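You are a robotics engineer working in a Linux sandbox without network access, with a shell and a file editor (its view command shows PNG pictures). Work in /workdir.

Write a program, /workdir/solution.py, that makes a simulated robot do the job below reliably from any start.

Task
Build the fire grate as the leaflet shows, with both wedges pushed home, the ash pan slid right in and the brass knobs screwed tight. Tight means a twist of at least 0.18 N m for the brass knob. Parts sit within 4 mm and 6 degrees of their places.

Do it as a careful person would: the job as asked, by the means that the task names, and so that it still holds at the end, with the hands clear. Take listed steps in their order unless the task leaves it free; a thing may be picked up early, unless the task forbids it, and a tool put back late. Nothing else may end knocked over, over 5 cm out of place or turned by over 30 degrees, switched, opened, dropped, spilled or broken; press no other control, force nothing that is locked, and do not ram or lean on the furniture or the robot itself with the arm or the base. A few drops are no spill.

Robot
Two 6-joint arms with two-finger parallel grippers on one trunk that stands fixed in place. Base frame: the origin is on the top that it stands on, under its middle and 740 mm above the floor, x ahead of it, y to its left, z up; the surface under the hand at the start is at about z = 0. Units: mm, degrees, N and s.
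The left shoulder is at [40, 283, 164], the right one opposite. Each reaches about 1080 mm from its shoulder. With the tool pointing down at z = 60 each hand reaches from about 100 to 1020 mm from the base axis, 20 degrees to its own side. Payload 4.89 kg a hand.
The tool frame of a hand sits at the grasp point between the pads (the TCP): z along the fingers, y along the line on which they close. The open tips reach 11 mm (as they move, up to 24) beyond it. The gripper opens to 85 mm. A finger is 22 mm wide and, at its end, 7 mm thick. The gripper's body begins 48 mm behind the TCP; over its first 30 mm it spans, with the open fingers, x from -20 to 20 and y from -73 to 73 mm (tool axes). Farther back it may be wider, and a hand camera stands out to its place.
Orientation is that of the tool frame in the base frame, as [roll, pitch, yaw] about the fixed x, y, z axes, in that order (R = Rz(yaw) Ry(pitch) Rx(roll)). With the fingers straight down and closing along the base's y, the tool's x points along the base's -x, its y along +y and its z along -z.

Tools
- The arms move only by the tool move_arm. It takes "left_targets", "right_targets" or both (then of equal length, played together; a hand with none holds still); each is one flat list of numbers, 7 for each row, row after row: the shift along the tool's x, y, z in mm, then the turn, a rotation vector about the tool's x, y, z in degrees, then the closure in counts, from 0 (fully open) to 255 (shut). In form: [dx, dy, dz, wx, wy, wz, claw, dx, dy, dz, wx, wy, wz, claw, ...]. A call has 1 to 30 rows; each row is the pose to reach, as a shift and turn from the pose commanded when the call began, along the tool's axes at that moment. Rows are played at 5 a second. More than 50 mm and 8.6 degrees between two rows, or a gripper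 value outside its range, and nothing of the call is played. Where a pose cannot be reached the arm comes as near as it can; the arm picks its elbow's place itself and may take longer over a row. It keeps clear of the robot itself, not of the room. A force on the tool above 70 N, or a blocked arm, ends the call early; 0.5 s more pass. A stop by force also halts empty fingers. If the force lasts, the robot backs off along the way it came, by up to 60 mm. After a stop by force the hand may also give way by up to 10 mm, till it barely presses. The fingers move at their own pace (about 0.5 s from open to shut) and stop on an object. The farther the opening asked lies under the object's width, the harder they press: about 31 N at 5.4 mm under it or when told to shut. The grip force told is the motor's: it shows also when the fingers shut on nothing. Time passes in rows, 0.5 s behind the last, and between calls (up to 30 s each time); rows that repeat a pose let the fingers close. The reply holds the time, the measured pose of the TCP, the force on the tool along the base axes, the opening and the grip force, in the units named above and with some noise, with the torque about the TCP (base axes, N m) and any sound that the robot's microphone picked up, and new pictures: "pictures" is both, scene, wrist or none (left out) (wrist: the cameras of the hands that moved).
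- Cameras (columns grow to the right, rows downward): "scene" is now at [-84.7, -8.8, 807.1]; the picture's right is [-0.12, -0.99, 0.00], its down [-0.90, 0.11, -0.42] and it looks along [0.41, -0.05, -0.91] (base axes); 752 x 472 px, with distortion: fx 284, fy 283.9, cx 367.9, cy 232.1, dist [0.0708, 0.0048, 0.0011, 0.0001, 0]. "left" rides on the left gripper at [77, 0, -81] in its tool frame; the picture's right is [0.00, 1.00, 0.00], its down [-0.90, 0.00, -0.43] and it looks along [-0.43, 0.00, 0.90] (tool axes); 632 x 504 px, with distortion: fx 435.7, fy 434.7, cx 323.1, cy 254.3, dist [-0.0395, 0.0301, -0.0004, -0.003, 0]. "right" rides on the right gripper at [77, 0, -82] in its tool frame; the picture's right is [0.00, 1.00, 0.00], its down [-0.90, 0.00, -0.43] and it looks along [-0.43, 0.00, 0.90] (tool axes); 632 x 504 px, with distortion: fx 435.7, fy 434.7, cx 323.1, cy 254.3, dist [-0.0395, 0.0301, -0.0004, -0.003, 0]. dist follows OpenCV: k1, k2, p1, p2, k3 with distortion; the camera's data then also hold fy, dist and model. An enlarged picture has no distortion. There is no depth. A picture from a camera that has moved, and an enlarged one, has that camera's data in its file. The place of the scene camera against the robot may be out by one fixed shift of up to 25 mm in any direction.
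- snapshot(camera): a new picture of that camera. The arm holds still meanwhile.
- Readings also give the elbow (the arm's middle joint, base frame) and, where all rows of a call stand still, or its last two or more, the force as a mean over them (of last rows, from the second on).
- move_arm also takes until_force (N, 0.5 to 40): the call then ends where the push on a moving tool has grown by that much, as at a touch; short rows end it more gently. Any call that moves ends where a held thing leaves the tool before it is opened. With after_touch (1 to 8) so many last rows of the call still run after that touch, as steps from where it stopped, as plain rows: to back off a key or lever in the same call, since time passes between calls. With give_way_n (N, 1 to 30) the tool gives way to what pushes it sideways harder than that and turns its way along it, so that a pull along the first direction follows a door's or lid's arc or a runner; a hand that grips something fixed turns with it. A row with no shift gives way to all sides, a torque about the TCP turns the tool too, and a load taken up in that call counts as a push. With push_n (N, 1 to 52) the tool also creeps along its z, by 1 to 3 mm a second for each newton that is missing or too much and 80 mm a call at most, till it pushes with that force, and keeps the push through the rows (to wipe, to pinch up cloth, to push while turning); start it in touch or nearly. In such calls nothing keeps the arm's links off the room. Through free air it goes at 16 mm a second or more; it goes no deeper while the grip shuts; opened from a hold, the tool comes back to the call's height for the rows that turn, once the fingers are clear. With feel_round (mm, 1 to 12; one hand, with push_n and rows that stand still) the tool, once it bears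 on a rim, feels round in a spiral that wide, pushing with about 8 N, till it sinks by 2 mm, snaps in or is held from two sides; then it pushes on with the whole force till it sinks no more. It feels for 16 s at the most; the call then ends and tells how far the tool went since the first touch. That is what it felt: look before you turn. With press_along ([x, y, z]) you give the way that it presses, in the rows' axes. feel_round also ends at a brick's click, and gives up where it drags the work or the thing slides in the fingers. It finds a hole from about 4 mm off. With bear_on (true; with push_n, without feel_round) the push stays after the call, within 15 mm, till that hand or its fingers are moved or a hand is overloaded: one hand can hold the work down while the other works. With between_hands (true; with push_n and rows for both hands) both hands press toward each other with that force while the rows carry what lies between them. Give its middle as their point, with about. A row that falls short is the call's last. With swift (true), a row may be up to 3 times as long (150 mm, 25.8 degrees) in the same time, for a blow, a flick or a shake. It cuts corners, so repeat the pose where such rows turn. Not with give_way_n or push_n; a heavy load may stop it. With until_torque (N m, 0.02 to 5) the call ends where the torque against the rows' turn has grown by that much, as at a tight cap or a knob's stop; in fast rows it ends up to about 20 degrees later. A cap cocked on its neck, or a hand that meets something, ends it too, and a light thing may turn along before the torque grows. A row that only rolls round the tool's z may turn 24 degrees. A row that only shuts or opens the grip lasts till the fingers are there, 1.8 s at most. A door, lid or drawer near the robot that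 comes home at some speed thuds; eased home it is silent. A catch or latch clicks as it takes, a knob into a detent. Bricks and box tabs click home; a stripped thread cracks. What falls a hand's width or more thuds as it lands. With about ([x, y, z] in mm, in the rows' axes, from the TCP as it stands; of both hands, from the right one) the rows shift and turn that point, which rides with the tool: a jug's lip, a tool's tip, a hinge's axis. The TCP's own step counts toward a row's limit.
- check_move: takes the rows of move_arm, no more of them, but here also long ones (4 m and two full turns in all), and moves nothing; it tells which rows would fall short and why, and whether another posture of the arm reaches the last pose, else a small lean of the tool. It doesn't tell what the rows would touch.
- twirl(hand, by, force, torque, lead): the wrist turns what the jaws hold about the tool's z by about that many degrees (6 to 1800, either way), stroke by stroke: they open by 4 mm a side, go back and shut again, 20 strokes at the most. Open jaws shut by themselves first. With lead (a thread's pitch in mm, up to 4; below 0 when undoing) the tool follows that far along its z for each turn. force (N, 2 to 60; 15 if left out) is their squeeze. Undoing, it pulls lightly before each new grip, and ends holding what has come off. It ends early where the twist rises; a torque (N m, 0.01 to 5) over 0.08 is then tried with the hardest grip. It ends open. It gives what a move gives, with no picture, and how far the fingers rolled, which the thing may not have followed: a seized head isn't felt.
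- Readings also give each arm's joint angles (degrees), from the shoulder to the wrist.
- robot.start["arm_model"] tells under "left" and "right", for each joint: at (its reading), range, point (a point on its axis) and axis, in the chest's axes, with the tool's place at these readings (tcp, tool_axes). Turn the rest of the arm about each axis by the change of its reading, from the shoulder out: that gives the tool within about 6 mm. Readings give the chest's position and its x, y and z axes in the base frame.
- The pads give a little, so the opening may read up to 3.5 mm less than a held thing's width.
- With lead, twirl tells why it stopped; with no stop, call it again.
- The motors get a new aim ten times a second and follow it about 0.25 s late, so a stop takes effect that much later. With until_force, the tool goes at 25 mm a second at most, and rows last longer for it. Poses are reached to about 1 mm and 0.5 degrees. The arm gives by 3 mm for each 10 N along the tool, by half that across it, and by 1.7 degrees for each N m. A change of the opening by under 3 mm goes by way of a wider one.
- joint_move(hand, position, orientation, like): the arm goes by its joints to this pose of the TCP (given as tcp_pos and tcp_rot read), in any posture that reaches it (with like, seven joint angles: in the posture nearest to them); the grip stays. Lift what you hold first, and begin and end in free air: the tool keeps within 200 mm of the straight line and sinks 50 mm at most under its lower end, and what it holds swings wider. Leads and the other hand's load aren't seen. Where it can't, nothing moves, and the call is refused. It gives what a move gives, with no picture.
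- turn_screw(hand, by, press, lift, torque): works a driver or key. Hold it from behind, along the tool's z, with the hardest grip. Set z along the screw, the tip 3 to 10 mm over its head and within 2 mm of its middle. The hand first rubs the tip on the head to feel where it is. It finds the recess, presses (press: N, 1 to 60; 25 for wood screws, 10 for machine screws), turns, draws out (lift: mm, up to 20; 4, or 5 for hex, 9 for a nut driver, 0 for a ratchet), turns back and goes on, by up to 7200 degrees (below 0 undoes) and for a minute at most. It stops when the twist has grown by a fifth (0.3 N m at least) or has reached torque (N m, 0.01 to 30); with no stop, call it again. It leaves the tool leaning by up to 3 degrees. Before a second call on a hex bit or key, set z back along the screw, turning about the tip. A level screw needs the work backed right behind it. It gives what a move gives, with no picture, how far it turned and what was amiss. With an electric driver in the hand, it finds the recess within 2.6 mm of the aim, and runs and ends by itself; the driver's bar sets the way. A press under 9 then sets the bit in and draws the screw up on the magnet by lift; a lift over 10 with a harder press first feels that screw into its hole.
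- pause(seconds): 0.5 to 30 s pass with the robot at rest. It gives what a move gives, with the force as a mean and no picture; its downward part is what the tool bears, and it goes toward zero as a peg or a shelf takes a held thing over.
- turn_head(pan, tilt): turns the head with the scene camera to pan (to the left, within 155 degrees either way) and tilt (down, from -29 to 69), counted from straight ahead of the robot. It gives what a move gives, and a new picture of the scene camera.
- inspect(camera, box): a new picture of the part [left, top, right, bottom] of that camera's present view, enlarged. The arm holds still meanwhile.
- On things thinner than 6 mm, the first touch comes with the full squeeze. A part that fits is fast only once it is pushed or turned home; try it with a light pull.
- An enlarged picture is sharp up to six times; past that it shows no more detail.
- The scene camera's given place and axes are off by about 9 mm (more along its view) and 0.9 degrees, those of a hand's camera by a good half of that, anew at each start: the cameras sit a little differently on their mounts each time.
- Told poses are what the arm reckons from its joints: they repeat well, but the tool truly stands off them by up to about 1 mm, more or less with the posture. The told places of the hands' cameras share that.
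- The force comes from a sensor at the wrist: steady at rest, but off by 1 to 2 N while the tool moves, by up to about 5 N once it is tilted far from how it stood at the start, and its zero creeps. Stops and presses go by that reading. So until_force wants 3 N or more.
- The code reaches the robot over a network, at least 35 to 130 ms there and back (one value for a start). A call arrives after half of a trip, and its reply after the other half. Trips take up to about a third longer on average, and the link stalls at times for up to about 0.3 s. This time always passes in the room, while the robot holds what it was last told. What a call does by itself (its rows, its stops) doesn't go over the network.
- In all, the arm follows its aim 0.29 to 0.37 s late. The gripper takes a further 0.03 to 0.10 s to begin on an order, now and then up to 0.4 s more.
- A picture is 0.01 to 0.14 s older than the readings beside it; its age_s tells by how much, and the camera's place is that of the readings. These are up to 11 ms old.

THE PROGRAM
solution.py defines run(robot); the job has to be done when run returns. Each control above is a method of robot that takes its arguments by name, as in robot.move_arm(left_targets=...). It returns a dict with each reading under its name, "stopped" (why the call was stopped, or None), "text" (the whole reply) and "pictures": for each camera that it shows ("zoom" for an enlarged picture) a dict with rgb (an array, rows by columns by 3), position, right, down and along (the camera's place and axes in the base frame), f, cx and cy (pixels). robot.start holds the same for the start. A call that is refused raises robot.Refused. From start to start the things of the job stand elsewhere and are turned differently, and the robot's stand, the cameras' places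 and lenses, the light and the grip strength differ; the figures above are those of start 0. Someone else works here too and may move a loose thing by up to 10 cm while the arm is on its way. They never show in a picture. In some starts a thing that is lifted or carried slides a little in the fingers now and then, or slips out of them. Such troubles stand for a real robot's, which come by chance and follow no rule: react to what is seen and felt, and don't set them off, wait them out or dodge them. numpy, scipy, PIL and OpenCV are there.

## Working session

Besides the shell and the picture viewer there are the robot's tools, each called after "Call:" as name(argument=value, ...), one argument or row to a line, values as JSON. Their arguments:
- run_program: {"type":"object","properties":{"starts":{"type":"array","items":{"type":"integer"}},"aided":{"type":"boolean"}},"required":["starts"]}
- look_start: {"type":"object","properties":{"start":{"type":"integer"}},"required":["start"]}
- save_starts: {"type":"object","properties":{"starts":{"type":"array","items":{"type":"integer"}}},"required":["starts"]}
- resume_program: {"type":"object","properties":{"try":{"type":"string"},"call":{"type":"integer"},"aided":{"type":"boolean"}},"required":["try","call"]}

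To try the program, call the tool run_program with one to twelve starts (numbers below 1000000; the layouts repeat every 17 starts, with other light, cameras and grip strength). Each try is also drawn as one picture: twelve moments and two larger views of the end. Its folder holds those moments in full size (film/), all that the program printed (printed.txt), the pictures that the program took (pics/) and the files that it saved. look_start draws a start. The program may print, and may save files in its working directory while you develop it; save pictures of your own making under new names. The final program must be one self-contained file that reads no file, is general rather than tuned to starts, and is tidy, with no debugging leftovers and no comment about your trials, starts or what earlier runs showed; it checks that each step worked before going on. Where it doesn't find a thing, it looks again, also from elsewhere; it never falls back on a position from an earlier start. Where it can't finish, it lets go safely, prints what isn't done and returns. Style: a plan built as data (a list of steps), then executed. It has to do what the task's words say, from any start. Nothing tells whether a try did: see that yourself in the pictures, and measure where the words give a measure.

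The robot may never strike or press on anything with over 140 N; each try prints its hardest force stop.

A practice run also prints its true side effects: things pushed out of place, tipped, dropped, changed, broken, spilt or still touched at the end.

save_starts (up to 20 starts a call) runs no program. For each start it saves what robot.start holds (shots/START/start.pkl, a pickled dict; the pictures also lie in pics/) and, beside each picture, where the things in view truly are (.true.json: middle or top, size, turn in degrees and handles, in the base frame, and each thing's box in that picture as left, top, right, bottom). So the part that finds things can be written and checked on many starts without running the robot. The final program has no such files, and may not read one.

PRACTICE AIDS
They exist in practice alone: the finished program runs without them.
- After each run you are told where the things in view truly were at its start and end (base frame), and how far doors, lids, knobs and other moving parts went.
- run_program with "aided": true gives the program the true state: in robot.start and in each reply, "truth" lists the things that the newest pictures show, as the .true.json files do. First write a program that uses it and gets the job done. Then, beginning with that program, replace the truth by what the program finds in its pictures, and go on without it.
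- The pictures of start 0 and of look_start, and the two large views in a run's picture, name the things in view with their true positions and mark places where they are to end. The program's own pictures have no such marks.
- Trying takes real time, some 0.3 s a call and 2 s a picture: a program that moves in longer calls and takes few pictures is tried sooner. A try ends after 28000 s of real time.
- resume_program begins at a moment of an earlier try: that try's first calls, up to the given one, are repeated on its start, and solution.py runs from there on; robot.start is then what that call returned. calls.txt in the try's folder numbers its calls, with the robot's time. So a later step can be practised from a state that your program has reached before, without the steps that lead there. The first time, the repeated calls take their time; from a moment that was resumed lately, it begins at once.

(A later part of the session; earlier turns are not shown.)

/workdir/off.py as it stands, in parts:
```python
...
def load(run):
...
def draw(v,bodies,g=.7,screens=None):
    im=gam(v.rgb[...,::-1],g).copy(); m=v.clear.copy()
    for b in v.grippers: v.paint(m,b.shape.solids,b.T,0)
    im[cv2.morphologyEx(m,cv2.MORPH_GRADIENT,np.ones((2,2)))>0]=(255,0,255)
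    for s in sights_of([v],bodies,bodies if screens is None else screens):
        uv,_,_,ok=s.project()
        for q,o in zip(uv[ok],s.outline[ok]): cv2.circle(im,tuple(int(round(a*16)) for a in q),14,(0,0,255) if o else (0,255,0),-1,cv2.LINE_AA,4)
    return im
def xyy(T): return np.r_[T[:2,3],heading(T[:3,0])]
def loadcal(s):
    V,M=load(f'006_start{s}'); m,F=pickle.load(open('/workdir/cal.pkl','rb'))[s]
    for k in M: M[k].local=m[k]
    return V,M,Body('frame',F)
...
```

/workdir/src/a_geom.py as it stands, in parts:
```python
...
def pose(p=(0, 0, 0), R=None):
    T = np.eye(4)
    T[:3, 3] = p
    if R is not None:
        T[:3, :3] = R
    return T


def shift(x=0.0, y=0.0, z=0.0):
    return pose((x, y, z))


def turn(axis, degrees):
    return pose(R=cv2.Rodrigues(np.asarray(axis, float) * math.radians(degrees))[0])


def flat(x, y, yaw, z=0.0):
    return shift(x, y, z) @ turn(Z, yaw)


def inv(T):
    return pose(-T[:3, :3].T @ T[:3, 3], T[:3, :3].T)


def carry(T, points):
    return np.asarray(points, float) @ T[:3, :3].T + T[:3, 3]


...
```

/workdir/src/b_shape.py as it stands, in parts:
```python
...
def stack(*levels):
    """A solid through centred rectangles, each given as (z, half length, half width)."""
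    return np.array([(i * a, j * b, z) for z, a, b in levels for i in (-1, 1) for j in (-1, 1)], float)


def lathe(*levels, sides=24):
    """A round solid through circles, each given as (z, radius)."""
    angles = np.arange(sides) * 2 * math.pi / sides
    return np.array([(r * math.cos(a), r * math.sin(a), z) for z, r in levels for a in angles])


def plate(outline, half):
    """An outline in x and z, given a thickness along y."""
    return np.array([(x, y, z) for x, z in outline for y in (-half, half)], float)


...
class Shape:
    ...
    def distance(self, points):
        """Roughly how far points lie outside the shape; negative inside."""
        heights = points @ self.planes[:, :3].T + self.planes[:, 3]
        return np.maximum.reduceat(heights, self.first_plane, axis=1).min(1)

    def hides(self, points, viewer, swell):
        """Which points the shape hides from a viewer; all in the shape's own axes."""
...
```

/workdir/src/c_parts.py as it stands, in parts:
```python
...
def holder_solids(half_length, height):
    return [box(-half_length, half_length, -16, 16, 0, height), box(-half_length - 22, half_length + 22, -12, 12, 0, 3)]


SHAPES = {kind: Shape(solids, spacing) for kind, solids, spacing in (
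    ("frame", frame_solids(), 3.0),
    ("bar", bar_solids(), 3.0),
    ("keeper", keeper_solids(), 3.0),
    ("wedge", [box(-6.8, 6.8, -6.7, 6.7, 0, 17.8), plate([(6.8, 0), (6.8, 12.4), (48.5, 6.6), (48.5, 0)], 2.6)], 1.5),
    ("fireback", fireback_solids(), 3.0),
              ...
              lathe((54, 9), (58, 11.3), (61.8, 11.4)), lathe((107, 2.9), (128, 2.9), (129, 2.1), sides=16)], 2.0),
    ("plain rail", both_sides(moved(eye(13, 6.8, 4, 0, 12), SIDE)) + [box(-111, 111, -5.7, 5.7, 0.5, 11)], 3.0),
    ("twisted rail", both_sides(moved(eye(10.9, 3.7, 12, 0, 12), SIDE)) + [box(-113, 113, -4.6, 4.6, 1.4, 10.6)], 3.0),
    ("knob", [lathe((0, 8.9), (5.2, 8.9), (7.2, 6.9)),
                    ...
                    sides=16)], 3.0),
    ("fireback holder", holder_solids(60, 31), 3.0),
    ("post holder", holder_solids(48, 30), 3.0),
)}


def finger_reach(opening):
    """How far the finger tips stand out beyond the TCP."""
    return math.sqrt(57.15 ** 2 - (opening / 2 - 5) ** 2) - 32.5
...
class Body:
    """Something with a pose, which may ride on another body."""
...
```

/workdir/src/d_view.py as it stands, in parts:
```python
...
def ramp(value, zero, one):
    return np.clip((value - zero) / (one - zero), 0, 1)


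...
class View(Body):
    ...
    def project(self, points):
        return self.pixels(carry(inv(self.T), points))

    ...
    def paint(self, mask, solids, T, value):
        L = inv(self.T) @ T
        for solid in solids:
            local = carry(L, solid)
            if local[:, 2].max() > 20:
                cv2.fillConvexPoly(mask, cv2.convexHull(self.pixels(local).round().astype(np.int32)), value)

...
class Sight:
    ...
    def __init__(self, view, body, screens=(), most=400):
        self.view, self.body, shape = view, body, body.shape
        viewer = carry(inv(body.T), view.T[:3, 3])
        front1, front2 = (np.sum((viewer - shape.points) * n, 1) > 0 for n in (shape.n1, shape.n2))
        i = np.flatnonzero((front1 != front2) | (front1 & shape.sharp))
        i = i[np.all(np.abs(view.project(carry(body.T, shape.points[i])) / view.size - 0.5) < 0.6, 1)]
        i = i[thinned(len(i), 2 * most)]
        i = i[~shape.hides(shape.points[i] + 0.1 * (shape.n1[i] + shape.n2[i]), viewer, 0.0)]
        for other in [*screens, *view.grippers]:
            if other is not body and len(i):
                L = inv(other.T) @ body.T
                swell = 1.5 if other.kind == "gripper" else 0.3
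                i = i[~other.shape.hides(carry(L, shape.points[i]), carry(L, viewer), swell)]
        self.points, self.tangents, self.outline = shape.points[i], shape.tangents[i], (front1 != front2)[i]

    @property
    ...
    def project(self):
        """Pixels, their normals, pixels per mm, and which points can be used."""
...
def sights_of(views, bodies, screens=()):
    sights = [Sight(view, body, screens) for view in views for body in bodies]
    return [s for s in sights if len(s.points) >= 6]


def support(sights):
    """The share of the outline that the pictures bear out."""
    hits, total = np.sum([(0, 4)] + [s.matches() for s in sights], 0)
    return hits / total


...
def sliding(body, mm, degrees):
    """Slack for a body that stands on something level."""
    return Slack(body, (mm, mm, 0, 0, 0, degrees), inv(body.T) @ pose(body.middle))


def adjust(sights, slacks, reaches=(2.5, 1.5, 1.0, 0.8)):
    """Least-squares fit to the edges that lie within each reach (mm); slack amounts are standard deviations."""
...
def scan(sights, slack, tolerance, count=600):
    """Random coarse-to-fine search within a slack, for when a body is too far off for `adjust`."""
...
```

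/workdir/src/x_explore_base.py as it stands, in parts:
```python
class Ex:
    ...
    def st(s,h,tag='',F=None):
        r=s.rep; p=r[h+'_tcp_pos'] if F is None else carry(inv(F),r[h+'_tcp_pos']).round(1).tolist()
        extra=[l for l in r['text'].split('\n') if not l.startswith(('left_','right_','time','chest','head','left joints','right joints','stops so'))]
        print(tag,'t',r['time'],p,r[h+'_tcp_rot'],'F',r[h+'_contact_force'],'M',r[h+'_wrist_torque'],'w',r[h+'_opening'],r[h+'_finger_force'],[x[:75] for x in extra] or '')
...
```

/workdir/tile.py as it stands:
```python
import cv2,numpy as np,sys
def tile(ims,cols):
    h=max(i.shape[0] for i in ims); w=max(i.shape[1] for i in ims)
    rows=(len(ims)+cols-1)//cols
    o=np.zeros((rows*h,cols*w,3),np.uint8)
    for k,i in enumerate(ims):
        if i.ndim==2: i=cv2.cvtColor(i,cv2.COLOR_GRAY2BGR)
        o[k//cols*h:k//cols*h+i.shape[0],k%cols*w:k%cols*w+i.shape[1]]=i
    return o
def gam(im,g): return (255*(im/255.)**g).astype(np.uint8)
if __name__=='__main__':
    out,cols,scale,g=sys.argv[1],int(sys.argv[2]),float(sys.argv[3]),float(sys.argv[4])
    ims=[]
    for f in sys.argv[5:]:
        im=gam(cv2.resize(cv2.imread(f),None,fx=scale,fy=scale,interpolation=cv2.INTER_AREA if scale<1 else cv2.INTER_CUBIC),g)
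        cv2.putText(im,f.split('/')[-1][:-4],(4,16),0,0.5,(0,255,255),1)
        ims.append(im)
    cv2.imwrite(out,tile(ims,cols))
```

View /workdir/v/a.png

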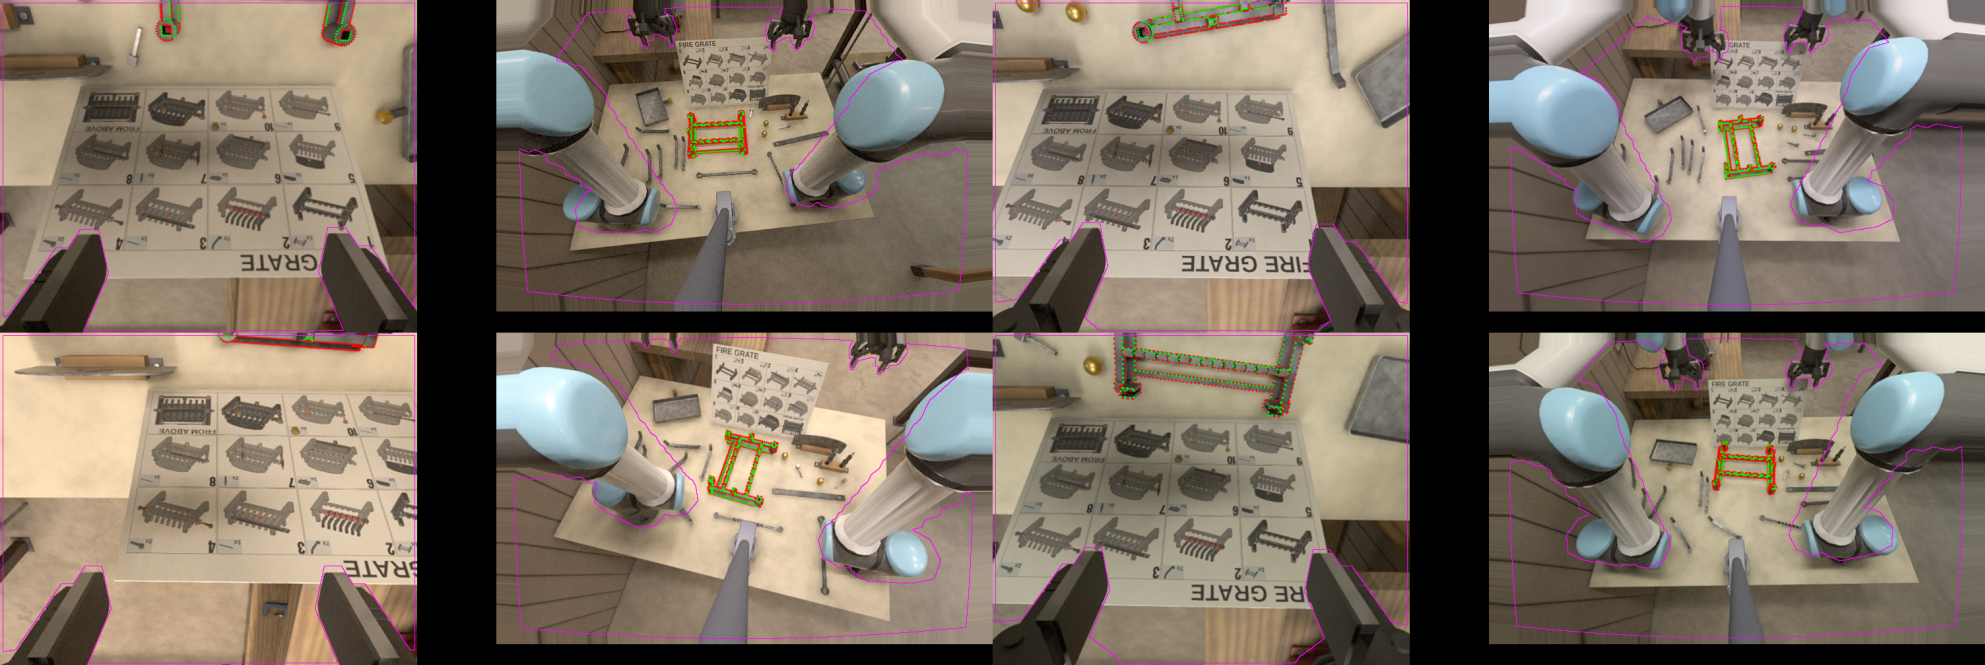

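```bash
cd /workdir && python3 - <<'EOF'
s=open('src/c_parts.py').read()
s=s.replace('''    ("post holder", holder_solids(48, 30), 3.0),
''','''    ("post holder", holder_solids(48, 30), 3.0),
    ("table", [box(-400, 400, -600, 600, -30, 0)], 20.0),
    ("leaflet", [plate([(-2, 0), (148, 265), (152, 0)], 210)], 10.0),
    ("mast", [lathe((0, 54), (80, 54), sides=12) - 5 * X, box(-120, 80, -28, 28, 76, 116),
              np.r_[lathe((100, 24), sides=8), lathe((750, 24), sides=8) - 200 * X]], 10.0),
''')
open('src/c_parts.py','w').write(s)
EOF
cat > src/e_find.py <<'EOF'


# ---------------------------------------------------------------------------
# Finding things on the table
# ---------------------------------------------------------------------------

CELL = 2.0
CHART_SIZE = (396, 596)
CARGO = {"fireback holder": [("fireback", shift(z=8))], "post holder": [("post", shift(x, 0, 4)) for x in (-29, 29)]}
RESTS = {"bar": [shift(z=5.9) @ turn(X, 90)], "wedge": [shift(z=6.7) @ turn(X, a) for a in (-90, 90)]}


def with_cargo(body):
    return [body] + [Body(kind, local, body) for kind, local in CARGO.get(body.kind, ())]


@lru_cache(maxsize=None)
def stencils(kind):
    """For each way that a thing can lie: its pose, points on its top, and points on the table around it."""
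    result = []
    for rest in [np.eye(4)] + RESTS.get(kind, []):
        group = with_cargo(Body(kind, rest))
        corners = np.vstack([carry(b.T, b.shape.corners) for b in group])
        step = 1.0 + 0.012 * group[0].shape.radius
        axes = [np.arange(low, high, step) for low, high in zip(corners.min(0) - (9, 9, 0), corners.max(0) + 9)]
        grid = np.stack(np.meshgrid(*axes[:2], [0.0], indexing="ij"), -1)[:, :, 0]
        for z in np.arange(corners[:, 2].max() - 0.5, 0, -1.5):
            for body in group:
                bare = np.nonzero(grid[..., 2] == 0)
                grid[(*bare, 2)] = z * (body.shape.distance(carry(inv(body.T), grid[bare] + z * Z)) <= 0)
        covered = grid[..., 2] > 0
        inward, outward = (step * cv2.distanceTransform(np.uint8(m), cv2.DIST_L2, 3) for m in (covered, ~covered))
        rng = np.random.default_rng(0)
        top, around = (rng.permutation(grid[m])[:60] for m in (inward > 1.9, np.abs(outward - 6.5) < 1.7))
        centre = np.r_[top[np.linalg.norm(top - top.mean(0), axis=1).argmin(), :2], 0]
        result.append((pose(-centre) @ rest, top - centre, around - centre))
    return result


class Chart:
    """Where, by several views, something other than the bare table or a known body is seen."""

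    def __init__(self, views, table, known):
        self.views, self.known, self.maps = views, list(known), []
        self.T = table.T @ shift(*-np.multiply(CHART_SIZE, CELL / 2))
        for view in views:
            free = self.uncovered(view, self.known)
            if free.sum() > 500:
                light = np.log(self.from_above(view, view.image ** 2 / 4 - 8) + 1e-3)
                hue, level = light[..., ::2] - light[..., 1:2], light[..., 1]
                odd_hue = np.linalg.norm(hue - np.median(hue[free], 0), axis=2)
                table_level = np.minimum(np.where(free, level, 0), np.percentile(level[free], 90))
                table_level = cv2.morphologyEx(np.float32(table_level), cv2.MORPH_CLOSE, np.ones((21, 21)))
                thing = np.maximum(ramp(odd_hue, 0.05, 0.12), ramp(table_level - level, 0.25, 0.6))
                self.maps.append((view, np.float32(np.dstack([thing * free, free]))))

    def from_above(self, view, image):
        L = (inv(view.T) @ self.T)[:3, [0, 1, 3]] * (CELL, CELL, 1)
        return cv2.warpPerspective(image, view.K @ L, CHART_SIZE, flags=cv2.INTER_LINEAR | cv2.WARP_INVERSE_MAP)

    def uncovered(self, view, bodies):
        mask = view.clear.copy()
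        for body in [*bodies, *view.grippers]:
            view.paint(mask, body.shape.solids, body.T, 0)
        return self.from_above(view, cv2.erode(mask, np.ones((5, 5)))) > 0

    def layer(self, z):
        """For each cell at a height, the share of views that see something along it."""
        total = np.zeros((*CHART_SIZE[::-1], 2), np.float32)
        for view, chart in self.maps:
            x, y, height = carry(inv(self.T), view.T[:3, 3])
            k = max(0.05, 1 - z / height)
            total += cv2.warpAffine(chart, np.array([[k, 0, (1 - k) * x / CELL], [0, k, (1 - k) * y / CELL]]), CHART_SIZE)
        return np.pad((total[..., 0] + 0.04) / (total[..., 1] + 0.1), 120, constant_values=0.4)

    def guesses(self, kind, count):
        """The poses at which a thing's stencil suits the chart best."""
        layer = lru_cache(maxsize=None)(self.layer)
        width, found = layer(0).shape[1], []
        for rest, top, around in stencils(kind):
            points = np.r_[top, around]
            weights = np.r_[np.full(len(top), 1 / len(top)), np.full(len(around), -0.7 / len(around))]
            heights = 5 * np.rint(points[:, 2] / 5)
            anchors = np.flatnonzero(layer(heights[np.abs(top[:, :2]).sum(1).argmin()]) > 0.45)
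            best, best_yaw = np.zeros(len(anchors)), np.zeros(len(anchors))
            for yaw in np.arange(0, 360, 450 / SHAPES[kind].radius):
                offsets = np.rint(carry(turn(Z, yaw), points)[:, :2] / CELL).astype(int) @ (1, width)
                score = sum(w * layer(z).take(anchors + o) for w, z, o in zip(weights, heights, offsets))
                best_yaw[score > best] = yaw
                best = np.maximum(best, score)
            places = CELL * (np.c_[anchors % width, anchors // width] - 120)
            for _ in range(count):
                if len(best) and best.max() > 0.25:
                    i = best.argmax()
                    found.append((best[i], self.T @ flat(*places[i], best_yaw[i]) @ rest))
                    best[np.linalg.norm(places - places[i], axis=1) < 20] = 0
        return [T for _, T in sorted(found, key=lambda guess: -guess[0])]

    def find(self, kind, wanted):
        """Up to `wanted` things of a kind that are not yet known, each followed by what it carries."""
        trials = []
        for T in self.guesses(kind, 6 * wanted + 6):
            body = Body(kind, T)
            if not any(overlap(body, other) for other in self.known + [g[0] for s, g in trials if s > 0.8]):
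                group = with_cargo(body)
                trials.append((refit(self.views, group, self.known + group, 8, 12), group))
            if sum(s > 0.8 for s, _ in trials) == wanted:
                break
        found = []
        for share, group in sorted(trials, key=lambda trial: -trial[0]):
            print(kind, round(share, 2), group[0].T[:3, 3].round())  #DBG
            if share > ENOUGH and len(found) < wanted and not any(overlap(group[0], other) for other in self.known):
                found.append(group)
                self.known += group
        for view, chart in self.maps:
            chart *= self.uncovered(view, sum(found, []))[..., None]
        return sum(found, [])


ENOUGH = 0.5


def overlap(a, b):
    return np.mean(b.shape.distance(carry(inv(b.T) @ a.T, a.shape.points)) < 1.0) > 0.15


def refit(views, group, screens, mm, degrees):
    """Fits the first body of a group, which carries the others, where it stands. Returns the support."""
    body = group[0]
    scan(sights_of(views, group, screens), sliding(body, mm, degrees), 2.5)
    sights = sights_of(views, group, screens)
    adjust(sights, [sliding(body, 3, 5)])
    return support(sights)
EOF
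cat > t.py <<'EOF'
from off import *
ims=[]
for s in map(int,sys.argv[1:]):
    V,M,F=loadcal(s); t0=time.time()
    mast=Body('mast',np.eye(4))
    lf=Body('leaflet',flat(520,0,0)); scan(sights_of(V[:1],[lf],[F]),sliding(lf,160,6),8,8000); adjust(sights_of(V[:4],[lf],[F]),[sliding(lf,10,2)],(8,5,3,2))
    tb=Body('table',flat(330,0,0)); scan(sights_of(V[:1],[tb],[F,lf,mast]),sliding(tb,160,4),10,8000); adjust(sights_of(V[:6],[tb],[F,lf,mast]),[sliding(tb,10,2)],(8,5,3,2))
    print(s,'leaf',xyy(lf.T),support(sights_of(V[:4],[lf],[F])),'table',xyy(tb.T),support(sights_of(V[:6],[tb],[F,lf,mast])),time.time()-t0)
    vs=[v for v in V if v.tag in('tile','cal','sur')]
    ch=Chart(vs,tb,[F,lf,mast]); im=cv2.cvtColor(np.uint8(255*ch.layer(10)[120:-120,120:-120]),cv2.COLOR_GRAY2BGR)
    for kind,n in (('fireback holder',1),('post holder',1),('pan',1),('keeper',1),('plain rail',1),('twisted rail',1),('bar',7),('knob',2),('wedge',2)):
        for b in ch.find(kind,n):
            for p in carry(inv(ch.T)@b.T,b.shape.points)/CELL: im[min(595,int(p[1]+.5)),min(395,int(p[0]+.5))]=(0,0,255)
        print('  t',round(time.time()-t0,1))
    ims.append(im.transpose(1,0,2)[::-1,::-1])
cv2.imwrite('v/a.png',cv2.resize(tile(ims,2),None,fx=1.4,fy=1.4))
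EOF
python3 t.py 0 4 6 7 | tr '\n' ';' | sed 's/  */ /g'
```

```text
0 leaf [553.92 -55.47 -0.28] 0.7150395778364116 table [331.09 -11.09 -0.25] 0.6854304635761589 0.2221064567565918;fireback holder 0.89 [ 514. -311. 0.]; t 1.8;post holder 0.88 [ 444. -386. 0.]; t 2.7;pan 0.62 [569. 339. 0.];pan 0.55 [569. 338. 0.];pan 0.42 [555. 335. 0.];pan 0.36 [587. 345. 0.];pan 0.35 [587. 345. 0.];pan 0.28 [589. 339. 0.];pan 0.28 [520. 324. 0.];pan 0.26 [523. 333. 0.];pan 0.25 [608. 351. 0.];pan 0.22 [607. 351. 0.];pan 0.21 [557. 329. 0.];pan 0.18 [587. 360. 0.]; t 5.7;keeper 0.97 [ 317. -392. 0.]; t 6.3;plain rail 0.95 [173. -18. 0.];plain rail 0.51 [ 129. -251. 0.]; t 7.1;twisted rail 0.76 [ 130. -250. 0.];twisted rail 0.76 [ 130. -250. 0.];twisted rail 0.57 [ 117. -254. 0.];twisted rail 0.54 [ 145. -247. 0.];twisted rail 0.51 [ 53. -271. 0.];twisted rail 0.5 [ 74. -265. 0.];twisted rail 0.5 [ 96. -259. 0.];twisted rail 0.43 [ 167. -242. 0.];twisted rail 0.39 [293. 281. 0.];twisted rail 0.38 [237. 175. 0.];twisted rail 0.35 [339. 169. 0.];twisted rail 0.35 [ 229. -229. 0.]; t 10.1;bar 0.96 [271. 440. 0.];bar 0.91 [234. 321. 0.];bar 0.9 [253. 275. 0.];bar 0.86 [285. 172. 0.];bar 0.85 [295. 207. 0.];bar 0.84 [419. 313. 0.];bar 0.75 [ 49. 178. 0.];bar 0.61 [ 52. 195. 0.];bar 0.56 [ 48. 167. 0.];bar 0.47 [ 44. 146. 0.];bar 0.46 [222. 448. 0.];bar 0.46 [ 56. 179. 6.];bar 0.45 [ 40. 175. 6.];bar 0.43 [ 44. 129. 0.];bar 0.41 [ 43. 206. 6.];bar 0.39 [ 57. 225. 0.];bar 0.39 [171. 310. 6.];bar 0.38 [218. 447. 6.];bar 0.38 [ 52. 147. 6.];bar 0.37 [ 46. 230. 6.];bar 0.36 [242. 164. 6.];bar 0.34 [164. 311. 6.];bar 0.34 [239. 197. 6.];bar 0.32 [281. 339. 6.];bar 0.32 [204. 460. 0.];bar 0.32 [178. 461. 6.];bar 0.31 [ 49. 121. 6.];bar 0.31 [415. 271. 6.];bar 0.31 [224. 163. 6.];bar 0.3 [318. 446.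 6.];bar 0.25 [340. 292. 6.];bar 0.24 [418. 378. 6.];bar 0.24 [-21. 454. 6.];bar 0.0 [-16. 461. 0.]; t 15.9;knob 0.93 [ 411. -230. 0.];knob 0.91 [ 352. -213. 0.]; t 16.3;wedge 0.93 [ 505. -174. 0.];wedge 0.88 [ 392. -343. 0.]; t 16.9;4 leaf [ 556.28 -115.07 0.01] 0.7294520547945206 table [330.34 -60.48 0.43] 0.7133333333333334 0.24194574356079102;fireback holder 0.85 [ 515. -359. 0.]; t 1.7;post holder 0.81 [ 446. -435. 0.]; t 2.4;pan 0.49 [500. 304. 0.];pan 0.48 [501. 302. 0.];pan 0.41 [486. 321. 0.];pan 0.37 [511. 290. 0.];pan 0.37 [526. 273. 0.];pan 0.37 [506. 306. 0.];pan 0.34 [473. 338. 0.];pan 0.3 [517. 294. 0.];pan 0.29 [505. 317. 0.];pan 0.27 [480. 337. 0.];pan 0.22 [519. 289. 0.];pan 0.22 [526. 325. 0.]; t 5.3;keeper 0.95 [ 319. -488. 0.]; t 6.0;plain rail 0.93 [ 261. -371. 0.]; t 6.6;twisted rail 0.8 [ 187. -384. 0.];twisted rail 0.79 [ 187. -384. 0.];twisted rail 0.62 [ 188. -399. 0.];twisted rail 0.57 [ 190. -412. 0.];twisted rail 0.48 [ 184. -345. 0.];twisted rail 0.47 [ 183. -346. 0.];twisted rail 0.44 [282. 124. 0.];twisted rail 0.4 [309. 123. 0.];twisted rail 0.38 [ 26. 302. 0.];twisted rail 0.37 [253. 209. 0.];twisted rail 0.34 [298. 215. 0.];twisted rail 0.31 [516. 156. 0.]; t 9.8;bar 0.94 [ 93. 302. 0.];bar 0.9 [286. 211. 0.];bar 0.9 [238. 467. 0.];bar 0.89 [220. 255. 0.];bar 0.85 [264. 172. 0.];bar 0.82 [231. 123. 0.];bar 0.79 [461. 139. 0.];bar 0.74 [462. 139. 0.];bar 0.56 [445. 134. 0.];bar 0.52 [436. 285. 0.];bar 0.52 [487. 147. 0.];bar 0.5 [423. 300. 0.];bar 0.49 [456. 264. 0.];bar 0.48 [469. 248. 0.];bar 0.47 [427. 129. 0.];bar 0.45 [496. 218. 0.];bar 0.44 [467. 273. 6.];bar 0.44 [509. 154. 0.];bar 0.43 [203. 460. 0.];bar 0.42 [428. 285. 6.];bar 0.39 [ 27. 293. 6.];bar 0.39 [455. 147. 6.];bar 0.37 [467. 152. 6.];bar 0.37 [166. 245. 6.];bar 0.37 [169.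 460. 0.];bar 0.35 [280. 472. 0.];bar 0.33 [488. 158. 6.];bar 0.33 [505. 163. 6.];bar 0.33 [511. 227. 6.];bar 0.33 [429. 123. 6.];bar 0.33 [562. 216. 6.];bar 0.31 [495. 389. 6.];bar 0.3 [577. 239. 0.];bar 0.29 [231. 197. 6.];bar 0.29 [272. 133. 6.];bar 0.28 [530. 240. 6.];bar 0.28 [492. 256. 6.];bar 0.27 [407. 119. 6.];bar 0.27 [136. 315. 6.];bar 0.27 [291. 132. 6.];bar 0.25 [281. 488. 6.]; t 17.7;knob 0.87 [ 435. -240. 0.];knob 0.86 [ 422. -307. 0.]; t 18.1;wedge 0.89 [ 339. -313. 0.];wedge 0.87 [ 396. -403. 0.];wedge 0.72 [ 332. -312. 7.];wedge 0.64 [ 389. -403. 7.];wedge 0.61 [ 346. -318. 7.];wedge 0.57 [ 405. -404. 7.]; t 19.7;6 leaf [504.21 53.65 -0.7 ] 0.7594202898550725 table [280.33 89.75 -0.15] 0.6278026905829597 0.2344522476196289;fireback holder 0.89 [ 465. -212. 0.];fireback holder 0.34 [ 394. -297. 0.]; t 2.4;post holder 0.9 [ 394. -286. 0.]; t 3.2;pan 0.54 [534. 433. 0.];pan 0.41 [526. 451. 0.];pan 0.31 [522. 463. 0.];pan 0.3 [549. 440. 0.];pan 0.28 [534. 445. 0.];pan 0.25 [557. 443. 0.];pan 0.21 [526. 472. 0.];pan 0.2 [524. 479. 0.];pan 0.2 [535. 458. 0.];pan 0.2 [565. 448. 0.];pan 0.19 [552. 426. 0.];pan 0.17 [564. 426. 0.]; t 5.8;keeper 0.98 [ 253. -205. 0.]; t 6.4;plain rail 0.95 [ 42. -280. 0.];plain rail 0.74 [ 49. -279. 0.];plain rail 0.62 [ 61. -277. 0.];plain rail 0.47 [93. 2. 0.];plain rail 0.45 [ 84. -274. 0.]; t 7.8;twisted rail 0.88 [91. 4. 0.]; t 8.4;bar 0.89 [351. 340. 0.];bar 0.86 [292. 221. 0.];bar 0.83 [ 88. 258. 0.];bar 0.83 [245. 346. 0.];bar 0.8 [161. 625. 0.];bar 0.77 [229. 482. 0.];bar 0.7 [288. 118. 0.];bar 0.69 [307. 117. 0.];bar 0.66 [323. 116. 0.];bar 0.66 [351. 115. 0.];bar 0.56 [178. 607. 0.];bar 0.55 [218. 475. 6.];bar 0.46 [204. 561. 0.];bar 0.46 [278. 526. 6.];bar 0.45 [237. 523. 0.];bar 0.45 [200. 586. 0.];bar 0.45 [205. 480.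 0.];bar 0.43 [231. 522. 6.];bar 0.43 [222. 540. 0.];bar 0.43 [332. 125. 6.];bar 0.41 [183. 480. 0.];bar 0.39 [237. 474. 0.];bar 0.38 [190. 598. 6.];bar 0.38 [213. 493. 6.];bar 0.38 [307. 502. 6.];bar 0.38 [180. 480. 6.];bar 0.37 [161. 489. 0.];bar 0.36 [216. 533. 6.];bar 0.36 [187. 577. 6.];bar 0.36 [221. 558. 6.];bar 0.35 [195. 366. 6.];bar 0.32 [254. 486. 0.];bar 0.32 [206. 587. 0.];bar 0.32 [263. 531. 0.];bar 0.32 [336. 400. 6.];bar 0.31 [ 70. 233. 0.];bar 0.31 [269. 490. 6.];bar 0.31 [134. 490. 6.];bar 0.3 [177. 379. 6.];bar 0.3 [136. 503. 0.];bar 0.29 [299. 331. 6.];bar 0.29 [225. 216. 6.];bar 0.28 [302. 317. 0.];bar 0.27 [249. 498. 6.];bar 0.27 [340. 233. 6.];bar 0.26 [194. 600. 6.];bar 0.26 [369. 277. 6.];bar 0.25 [ 52. 217. 0.];bar 0.25 [106. 297. 0.];bar 0.24 [273. 488. 0.];bar 0.23 [ 52. 212. 6.];bar 0.21 [110. 303. 6.];bar 0.21 [360. 233. 6.];bar 0.19 [331. 525. 0.];bar 0.13 [335. 550. 6.];bar 0.12 [283. 504. 6.]; t 17.3;knob 0.97 [ 313. -242. 0.];knob 0.97 [396. -88. 0.]; t 17.8;wedge 0.94 [ 363. -149. 0.];wedge 0.9 [ 341. -338. 0.];wedge 0.74 [258. 523. 7.];wedge 0.6 [261. 537. 7.];wedge 0.57 [ 345. -333. 7.];wedge 0.56 [323. 527. 0.];wedge 0.53 [363. 536. 7.];wedge 0.52 [221. 530. 0.];wedge 0.51 [231. 532. 7.];wedge 0.51 [216. 539. 0.];wedge 0.51 [606. 466. 0.];wedge 0.5 [ 334. -345. 7.];wedge 0.49 [207. 573. 7.];wedge 0.45 [227. 544. 7.];wedge 0.41 [339. 541. 7.];wedge 0.39 [331. 524. 7.];wedge 0.38 [243. 519. 0.];wedge 0.38 [607. 459. 7.];wedge 0.37 [607. 476. 7.];wedge 0.36 [230. 519. 7.];wedge 0.33 [351. 523. 7.];wedge 0.31 [333. 532. 0.]; t 20.1;7 leaf [ 553.78 -104.84 -0.22] 0.6991150442477876 table [331.04 -60.54 -0.18] 0.6359832635983264 0.23733210563659668;fireback holder 0.91 [ 514. -360. 0.]; t 1.9;post holder 0.91 [ 444. -435. 0.]; t 2.6;pan 0.71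 [521. 294. 0.];pan 0.46 [506. 298. 0.];pan 0.39 [536. 292. 0.];pan 0.38 [524. 320. 0.];pan 0.37 [525. 320. 0.];pan 0.37 [526. 292. 0.];pan 0.36 [525. 297. 0.];pan 0.36 [498. 298. 0.];pan 0.3 [517. 269. 0.];pan 0.28 [548. 290. 0.];pan 0.17 [563. 295. 0.];pan 0.13 [494. 255. 0.]; t 6.2;keeper 0.98 [ 309. -371. 0.]; t 7.2;plain rail 0.96 [ 246. -417. 0.]; t 7.7;twisted rail 0.88 [ 147. -227. 0.]; t 8.3;bar 0.99 [234. 395. 0.];bar 0.96 [114. 216. 0.];bar 0.95 [400. 470. 0.];bar 0.93 [250. 331. 0.];bar 0.85 [286. 122. 0.];bar 0.83 [315. 150. 0.];bar 0.82 [136. 45. 0.]; t 10.0;knob 0.96 [ 466. -224. 0.];knob 0.93 [ 369. -303. 0.]; t 10.4;wedge 0.94 [ 427. -325. 0.];wedge 0.91 [ 401. -248. 0.]; t 11.1;
```

View /workdir/v/a.png

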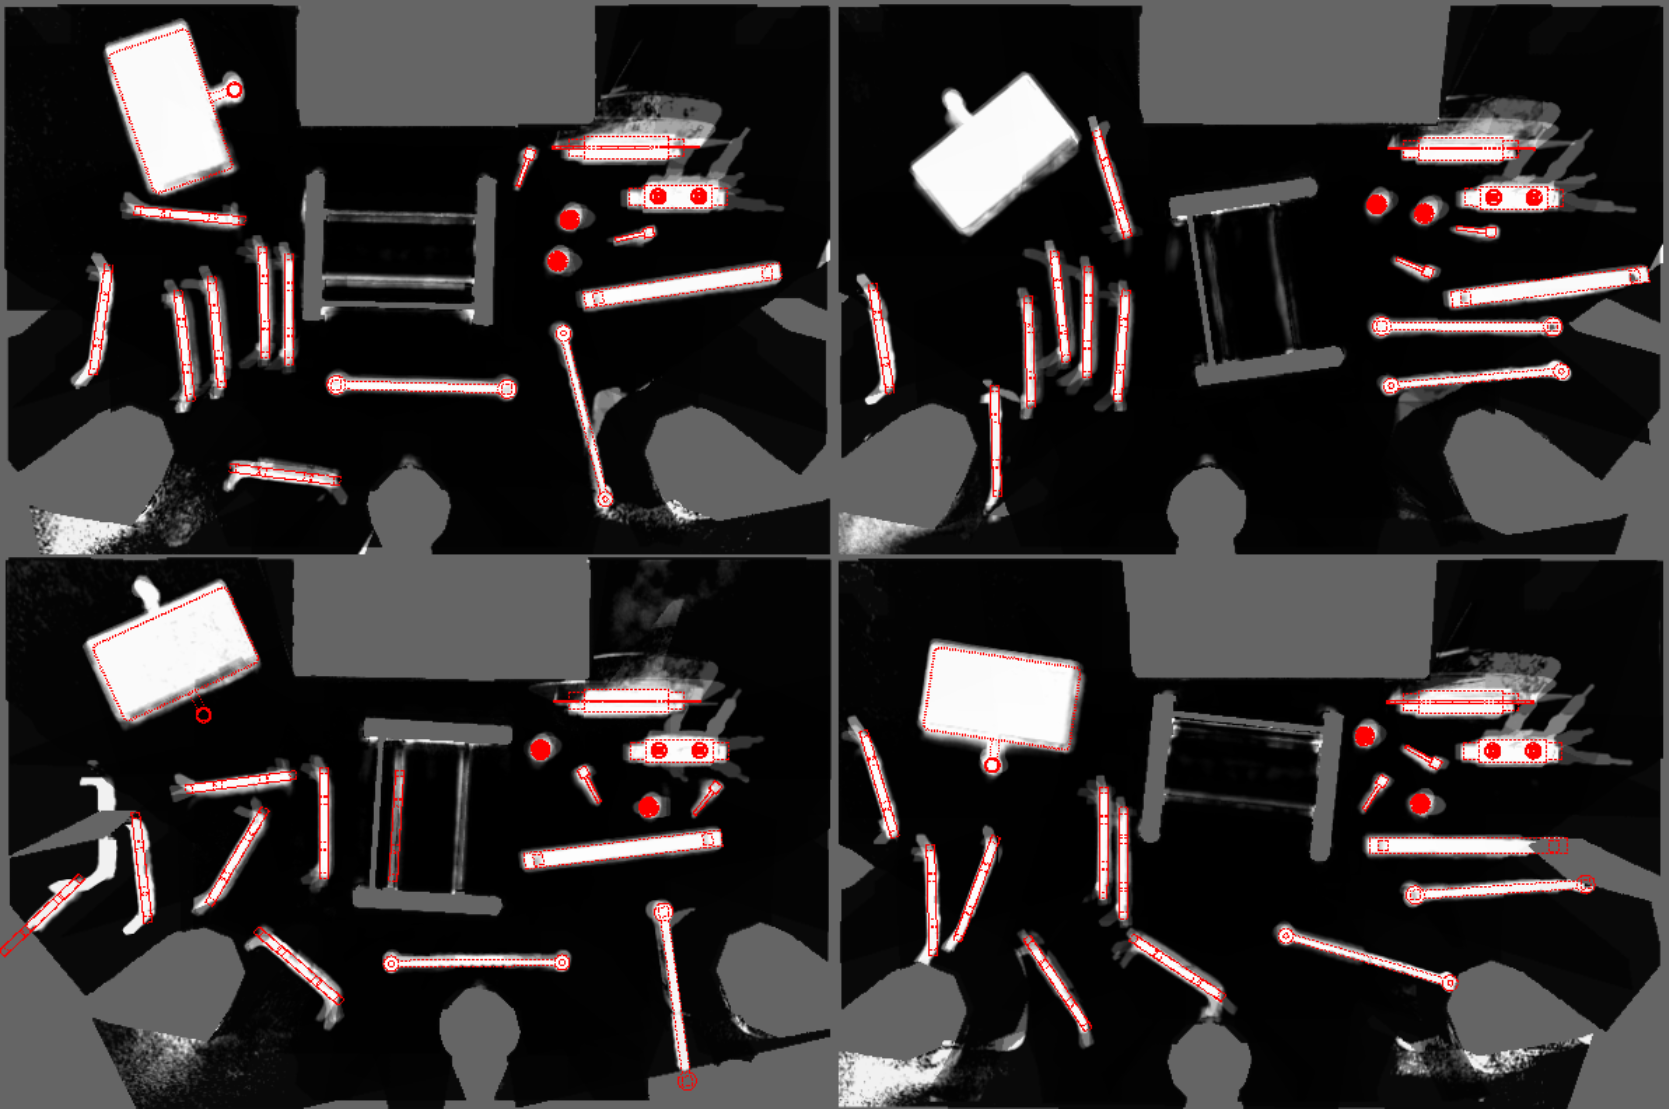

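```bash
cd /workdir && python3 - <<'EOF'
s=open('src/d_view.py').read()
s=s.replace('''        self.points, self.tangents, self.outline = shape.points[i], shape.tangents[i], (front1 != front2)[i]
''','''        self.points, self.tangents = shape.points[i], shape.tangents[i]
        beside = self.points + 0.1 * (shape.n1[i] + shape.n2[i])
        self.outline = (front1 != front2)[i] & ~shape.hides(beside, 2 * beside - viewer, 0.0)
''').replace("if len(s.points) >= 6]","if s.outline.sum() >= 5]")
open('src/d_view.py','w').write(s)
s=open('src/e_find.py').read()
s=s.replace('''        rng = np.random.default_rng(0)
        top, around = (rng.permutation(grid[m])[:60] for m in (inward > 1.9, np.abs(outward - 6.5) < 1.7))
''','''        top, around = (spread_out(grid[m], 50) for m in (np.abs(inward - 5) < 3.1, np.abs(outward - 6.5) < 1.7))
''')
s=s.replace('''@lru_cache(maxsize=None)
def stencils''','''def spread_out(points, count):
    chosen, distance = [], np.full(len(points), np.inf)
    while len(chosen) < min(count, len(points)):
        chosen.append(points[distance.argmax()])
        distance = np.minimum(distance, np.linalg.norm(points - chosen[-1], axis=1))
    return np.array(chosen)


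@lru_cache(maxsize=None)
def stencils''')
s=s.replace('''        return [T for _, T in sorted(found, key=lambda guess: -guess[0])]''','''        return sorted(found, key=lambda guess: -guess[0])''')
s=s.replace('''"""The poses at which a thing's stencil suits the chart best."""''','''"""The poses at which a thing's stencil suits the chart best, with their scores."""''')
s=s.replace("best.max() > 0.25","best.max() > 0.35")
a=s.index("        trials = []"); b=s.index("        for view, chart in self.maps:\n            chart *=")
s=s[:a]+'''        trials, sure = [], []
        for score, T in self.guesses(kind, 6 * wanted + 6):
            group = with_cargo(Body(kind, T))
            if len(sure) < wanted and len(trials) < wanted + 8 and not overlap(group[0], self.known + sure):
                share = refit(self.views, group, self.known + group, 8, 12)
                trials.append((share + score / 2, share, group))
                sure += group[:1] * int(share > 0.72 and score > 0.6)
        found = []
        for merit, share, group in sorted(trials, key=lambda trial: -trial[0]):
            if share > BORNE_OUT and len(found) < wanted and not overlap(group[0], self.known):
                found.append(group)
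                self.known += group
        print('   find', kind, len(found), [(round(s, 2), round(2 * (m - s), 2)) for m, s, g in trials])  #DBG
'''+s[b:]
s=s.replace('''ENOUGH = 0.5


def overlap(a, b):
    return np.mean(b.shape.distance(carry(inv(b.T) @ a.T, a.shape.points)) < 1.0) > 0.15
''','''def overlap(body, others):
    points = carry(body.T, body.shape.points[::3])
    return any(np.mean(other.shape.distance(carry(inv(other.T), points)) < 1.0) > 0.12 for other in others)
''').replace("CELL = 2.0\n","BORNE_OUT = 0.58\nCELL = 2.0\n")
s=s.replace("return support(sights)","return float(support(sights))").replace("found.append((best[i],","found.append((float(best[i]),")
open('src/e_find.py','w').write(s)
EOF
sed -i "s/        print('  t',round(time.time()-t0,1))/    print('  t',round(time.time()-t0,1))/" t.py; cp t.py t_find.py; python3 t.py 0 4 6 7 | grep -v holder; python3 -c "
import pickle;st=pickle.load(open('shots/0/start.pkl','rb'));print(str(st['arm_model'])[:700])"
```

```text
0 leaf [553.92 -55.47  -0.28] 0.7150395778364116 table [331.09 -11.09  -0.25] 0.6854304635761589 0.24867582321166992
   find pan 1 [(0.67, 0.55), (0.54, 0.45), (0.39, 0.44), (0.39, 0.44), (0.31, 0.44), (0.26, 0.44), (0.24, 0.42), (0.43, 0.39), (0.24, 0.38)]
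   find keeper 1 [(0.97, 0.79)]
   find plain rail 1 [(0.96, 0.67)]
   find twisted rail 1 [(0.76, 0.7)]
   find bar 7 [(0.86, 0.86), (0.83, 0.85), (0.85, 0.77), (0.76, 0.74), (0.9, 0.73), (0.91, 0.69), (0.96, 0.68)]
   find knob 2 [(0.93, 0.82), (0.92, 0.82)]
   find wedge 2 [(0.88, 0.84), (0.93, 0.82)]
  t 12.1
4 leaf [ 556.28 -115.07    0.01] 0.7294520547945206 table [330.34 -60.48   0.43] 0.7133333333333334 0.27476000785827637
   find pan 1 [(0.46, 0.51), (0.42, 0.48), (0.24, 0.42), (0.3, 0.42), (0.66, 0.4), (0.28, 0.39), (0.29, 0.39), (0.25, 0.36), (0.27, 0.36)]
   find keeper 1 [(0.96, 0.74)]
   find plain rail 1 [(0.95, 0.73)]
   find twisted rail 1 [(0.79, 0.64)]
   find bar 7 [(0.85, 0.83), (0.89, 0.81), (0.89, 0.8), (0.78, 0.78), (0.81, 0.78), (0.94, 0.74), (0.89, 0.65)]
   find knob 2 [(0.87, 0.8), (0.87, 0.8)]
   find wedge 2 [(0.9, 0.77), (0.57, 0.76), (0.61, 0.75), (0.88, 0.75)]
  t 11.3
6 leaf [504.21  53.65  -0.7 ] 0.7594202898550725 table [280.33  89.75  -0.15] 0.6278026905829597 0.2252044677734375
   find pan 1 [(0.31, 0.51), (0.7, 0.44), (0.37, 0.43), (0.37, 0.42), (0.24, 0.41), (0.2, 0.4), (0.25, 0.39), (0.49, 0.38), (0.21, 0.38)]
   find keeper 1 [(0.98, 0.78)]
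   find plain rail 1 [(0.95, 0.67)]
   find twisted rail 1 [(0.87, 0.63)]
   find bar 6 [(0.86, 0.81), (0.83, 0.78), (0.89, 0.75), (0.83, 0.67), (0.56, 0.63), (0.41, 0.61), (0.78, 0.61), (0.48, 0.57), (0.48, 0.55), (0.4, 0.53), (0.47, 0.52), (0.4, 0.51), (0.66, 0.5), (0.43, 0.5), (0.53, 0.48)]
   find knob 2 [(0.98, 0.82), (0.97, 0.79)]
   find wedge 2 [(0.95, 0.78), (0.64, 0.71), (0.39, 0.71), (0.34, 0.7), (0.32, 0.7), (0.47, 0.7), (0.32, 0.7), (0.46, 0.69), (0.61, 0.68), (0.76, 0.67)]
  t 11.1
7 leaf [ 553.78 -104.84   -0.22] 0.6991150442477876 table [331.04 -60.54  -0.18] 0.6359832635983264 0.23695874214172363
   find pan 1 [(0.79, 0.53), (0.66, 0.45), (0.34, 0.43), (0.42, 0.4), (0.29, 0.38), (0.42, 0.38), (0.34, 0.37), (0.25, 0.37), (0.24, 0.36)]
   find keeper 1 [(0.99, 0.7)]
   find plain rail 1 [(0.98, 0.64)]
   find twisted rail 1 [(0.89, 0.68)]
   find bar 7 [(0.85, 0.86), (0.94, 0.84), (0.96, 0.82), (0.83, 0.76), (0.96, 0.73), (0.82, 0.72), (0.99, 0.67)]
   find knob 2 [(0.97, 0.81), (0.96, 0.81)]
   find wedge 2 [(0.9, 0.8), (0.95, 0.8)]
  t 10.7
{'left': {'at': [8.39, 13.03, 0.0, 80.08, 93.1, 90.0, 8.43], 'range': [[-170.0, 170.0], [-95.0, 112.0], [0.0, 0.0], [2.0, 164.0], [-66.0, 273.0], [-170.0, 170.0], [-175.0, 175.0]], 'point': [[60.0, 420.0, 0.0], [39.9, 283.5, 0.0], [39.9, 283.5, 0.0], [153.8, 399.1, 414.1], [541.0, 341.9, 392.8], [522.5, 216.3, 392.8], [621.4, 201.7, 292.8]], 'axis': [[0.0, 0.0, -1.0], [0.146, 0.9893, 0.0], [0.0, 0.0, 0.0], [0.146, 0.9893, 0.0], [-0.146, -0.9893, 0.0], [0.9893, -0.146, -0.0001], [0.0001, -0.0001, 1.0]], 'slides': [False, False, False, False, False, False, False], 'tcp': [621.4, 201.7, 150.8], 'tool_axes': [[-1.0, -0.0007, 0.0001], [-0.0007, 1.0, 0.0001], [-0.0001, 0.0001, -1.0]]}, 'right': {'
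```

```bash
cd /workdir && python3 - <<'EOF'
s=open('src/e_find.py').read()
s=s.replace('''        top, around = (spread_out(grid[m], 50) for m in (np.abs(inward - 5) < 3.1, np.abs(outward - 6.5) < 1.7))
''','''        top = spread_out(grid[np.abs(inward - 5) < 3.1], 50)
        grid[..., 2] = cv2.dilate(grid[..., 2], np.ones((2 * round(8 / step) + 1,) * 2))
        around = spread_out(grid[np.abs(outward - 6.5) < 1.7], 50)
''').replace("grid[bare] + z * Z)) <= 0)","grid[bare] + z * Z)) < step / 4)")
a=s.index("        trials, sure = [], []"); b=s.index("        found = []\n        for merit")
s=s[:a]+'''        trials, sure = [], {}
        for score, T in self.guesses(kind, 6 * wanted + 6):
            group = with_cargo(Body(kind, T))
            better = [body for body in sure if sure[body] > score + 0.12]
            if len(better) < wanted and len(trials) < 3 * wanted + 6 and not overlap(group[0], self.known + better):
                share = refit(self.views, group, self.known + group, 8, 12)
                trials.append((share + score / 2, share, group))
                if share > 0.7 and not overlap(group[0], sure):
                    sure[group[0]] = score
'''+s[b:]
s=s.replace("print('   find', kind, len(found), [(round(s, 2), round(2 * (m - s), 2)) for m, s, g in trials])","print('   find', kind, [(round(s, 2), round(2 * (m - s), 2)) for m, s, g in trials if g in found], 'not', max([(round(s, 2), round(2 * (m - s), 2)) for m, s, g in trials if not overlap(g[0], self.known)], default=0))")
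open('src/e_find.py','w').write(s)
EOF
python3 t.py 0 4 6 7 | grep -v holder; cat > t.py <<'EOF'
from off import *
V,M,F=loadcal(4); b=Body('pan',flat(500,304,128)); vs=[v for v in V if v.tag in('tile','cal','sur','wall')]
print(refit(vs,[b],[],10,15),xyy(b.T))
ims=[]
for v in (V[2],V[12],V[13],V[15]):
    print(support(sights_of([v],[b]))); c=v.project(b.middle); ims.append(cv2.resize(cv2.getRectSubPix(draw(v,[b]),(380,300),tuple(c)),None,fx=2,fy=2))
cv2.imwrite('v/a.png',tile(ims,2))
EOF
python3 t.py
```

```text
0 leaf [553.92 -55.47  -0.28] 0.7150395778364116 table [331.09 -11.09  -0.25] 0.6854304635761589 0.21093106269836426
   find pan [(0.64, 0.61)] not 0
   find keeper [(0.97, 0.74)] not 0
   find plain rail [(0.96, 0.71)] not 0
   find twisted rail [(0.76, 0.71)] not 0
   find bar [(0.86, 0.88), (0.91, 0.86), (0.84, 0.82), (0.85, 0.81), (0.96, 0.79), (0.9, 0.79), (0.76, 0.72)] not 0
   find knob [(0.93, 0.85), (0.92, 0.84)] not 0
   find wedge [(0.88, 0.84), (0.94, 0.82)] not 0
  t 13.7
4 leaf [ 556.28 -115.07    0.01] 0.7294520547945206 table [330.34 -60.48   0.43] 0.7133333333333334 0.22653508186340332
   find pan [] not (0.57, 0.63)
   find keeper [(0.96, 0.76)] not 0
   find plain rail [(0.95, 0.83)] not 0
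   find twisted rail [(0.79, 0.82)] not 0
   find bar [(0.89, 0.85), (0.9, 0.84), (0.94, 0.82), (0.76, 0.82), (0.85, 0.81), (0.82, 0.79), (0.91, 0.73)] not 0
   find knob [(0.87, 0.86), (0.87, 0.84)] not 0
   find wedge [(0.87, 0.79), (0.89, 0.78)] not 0
  t 13.8
6 leaf [504.21  53.65  -0.7 ] 0.7594202898550725 table [280.33  89.75  -0.15] 0.6278026905829597 0.2350459098815918
   find pan [(0.64, 0.58)] not 0
   find keeper [(0.98, 0.75)] not 0
   find plain rail [(0.95, 0.67)] not (0.49, 0.74)
   find twisted rail [(0.88, 0.8)] not 0
   find bar [(0.86, 0.86), (0.83, 0.8), (0.83, 0.73), (0.89, 0.72), (0.78, 0.59)] not (0.56, 0.46)
   find knob [(0.98, 0.86), (0.97, 0.83)] not 0
   find wedge [(0.95, 0.75), (0.64, 0.67)] not (0.62, 0.68)
  t 15.6
7 leaf [ 553.78 -104.84   -0.22] 0.6991150442477876 table [331.04 -60.54  -0.18] 0.6359832635983264 0.23929405212402344
   find pan [(0.79, 0.63)] not 0
   find keeper [(0.99, 0.68)] not (0.5, 0.58)
   find plain rail [(0.98, 0.7)] not (0.6, 0.65)
   find twisted rail [(0.89, 0.79)] not 0
   find bar [(0.94, 0.91), (0.96, 0.87), (0.99, 0.82), (0.83, 0.82), (0.85, 0.81), (0.96, 0.81), (0.82, 0.73)] not 0
   find knob [(0.96, 0.87), (0.97, 0.84)] not 0
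   find wedge [(0.9, 0.8), (0.95, 0.8)] not 0
  t 13.4
0.6569407603890363 [500.53 302.79 129.39]
0.6111111111111112
0.6169154228855721
0.6567164179104478
0.5827338129496403
```

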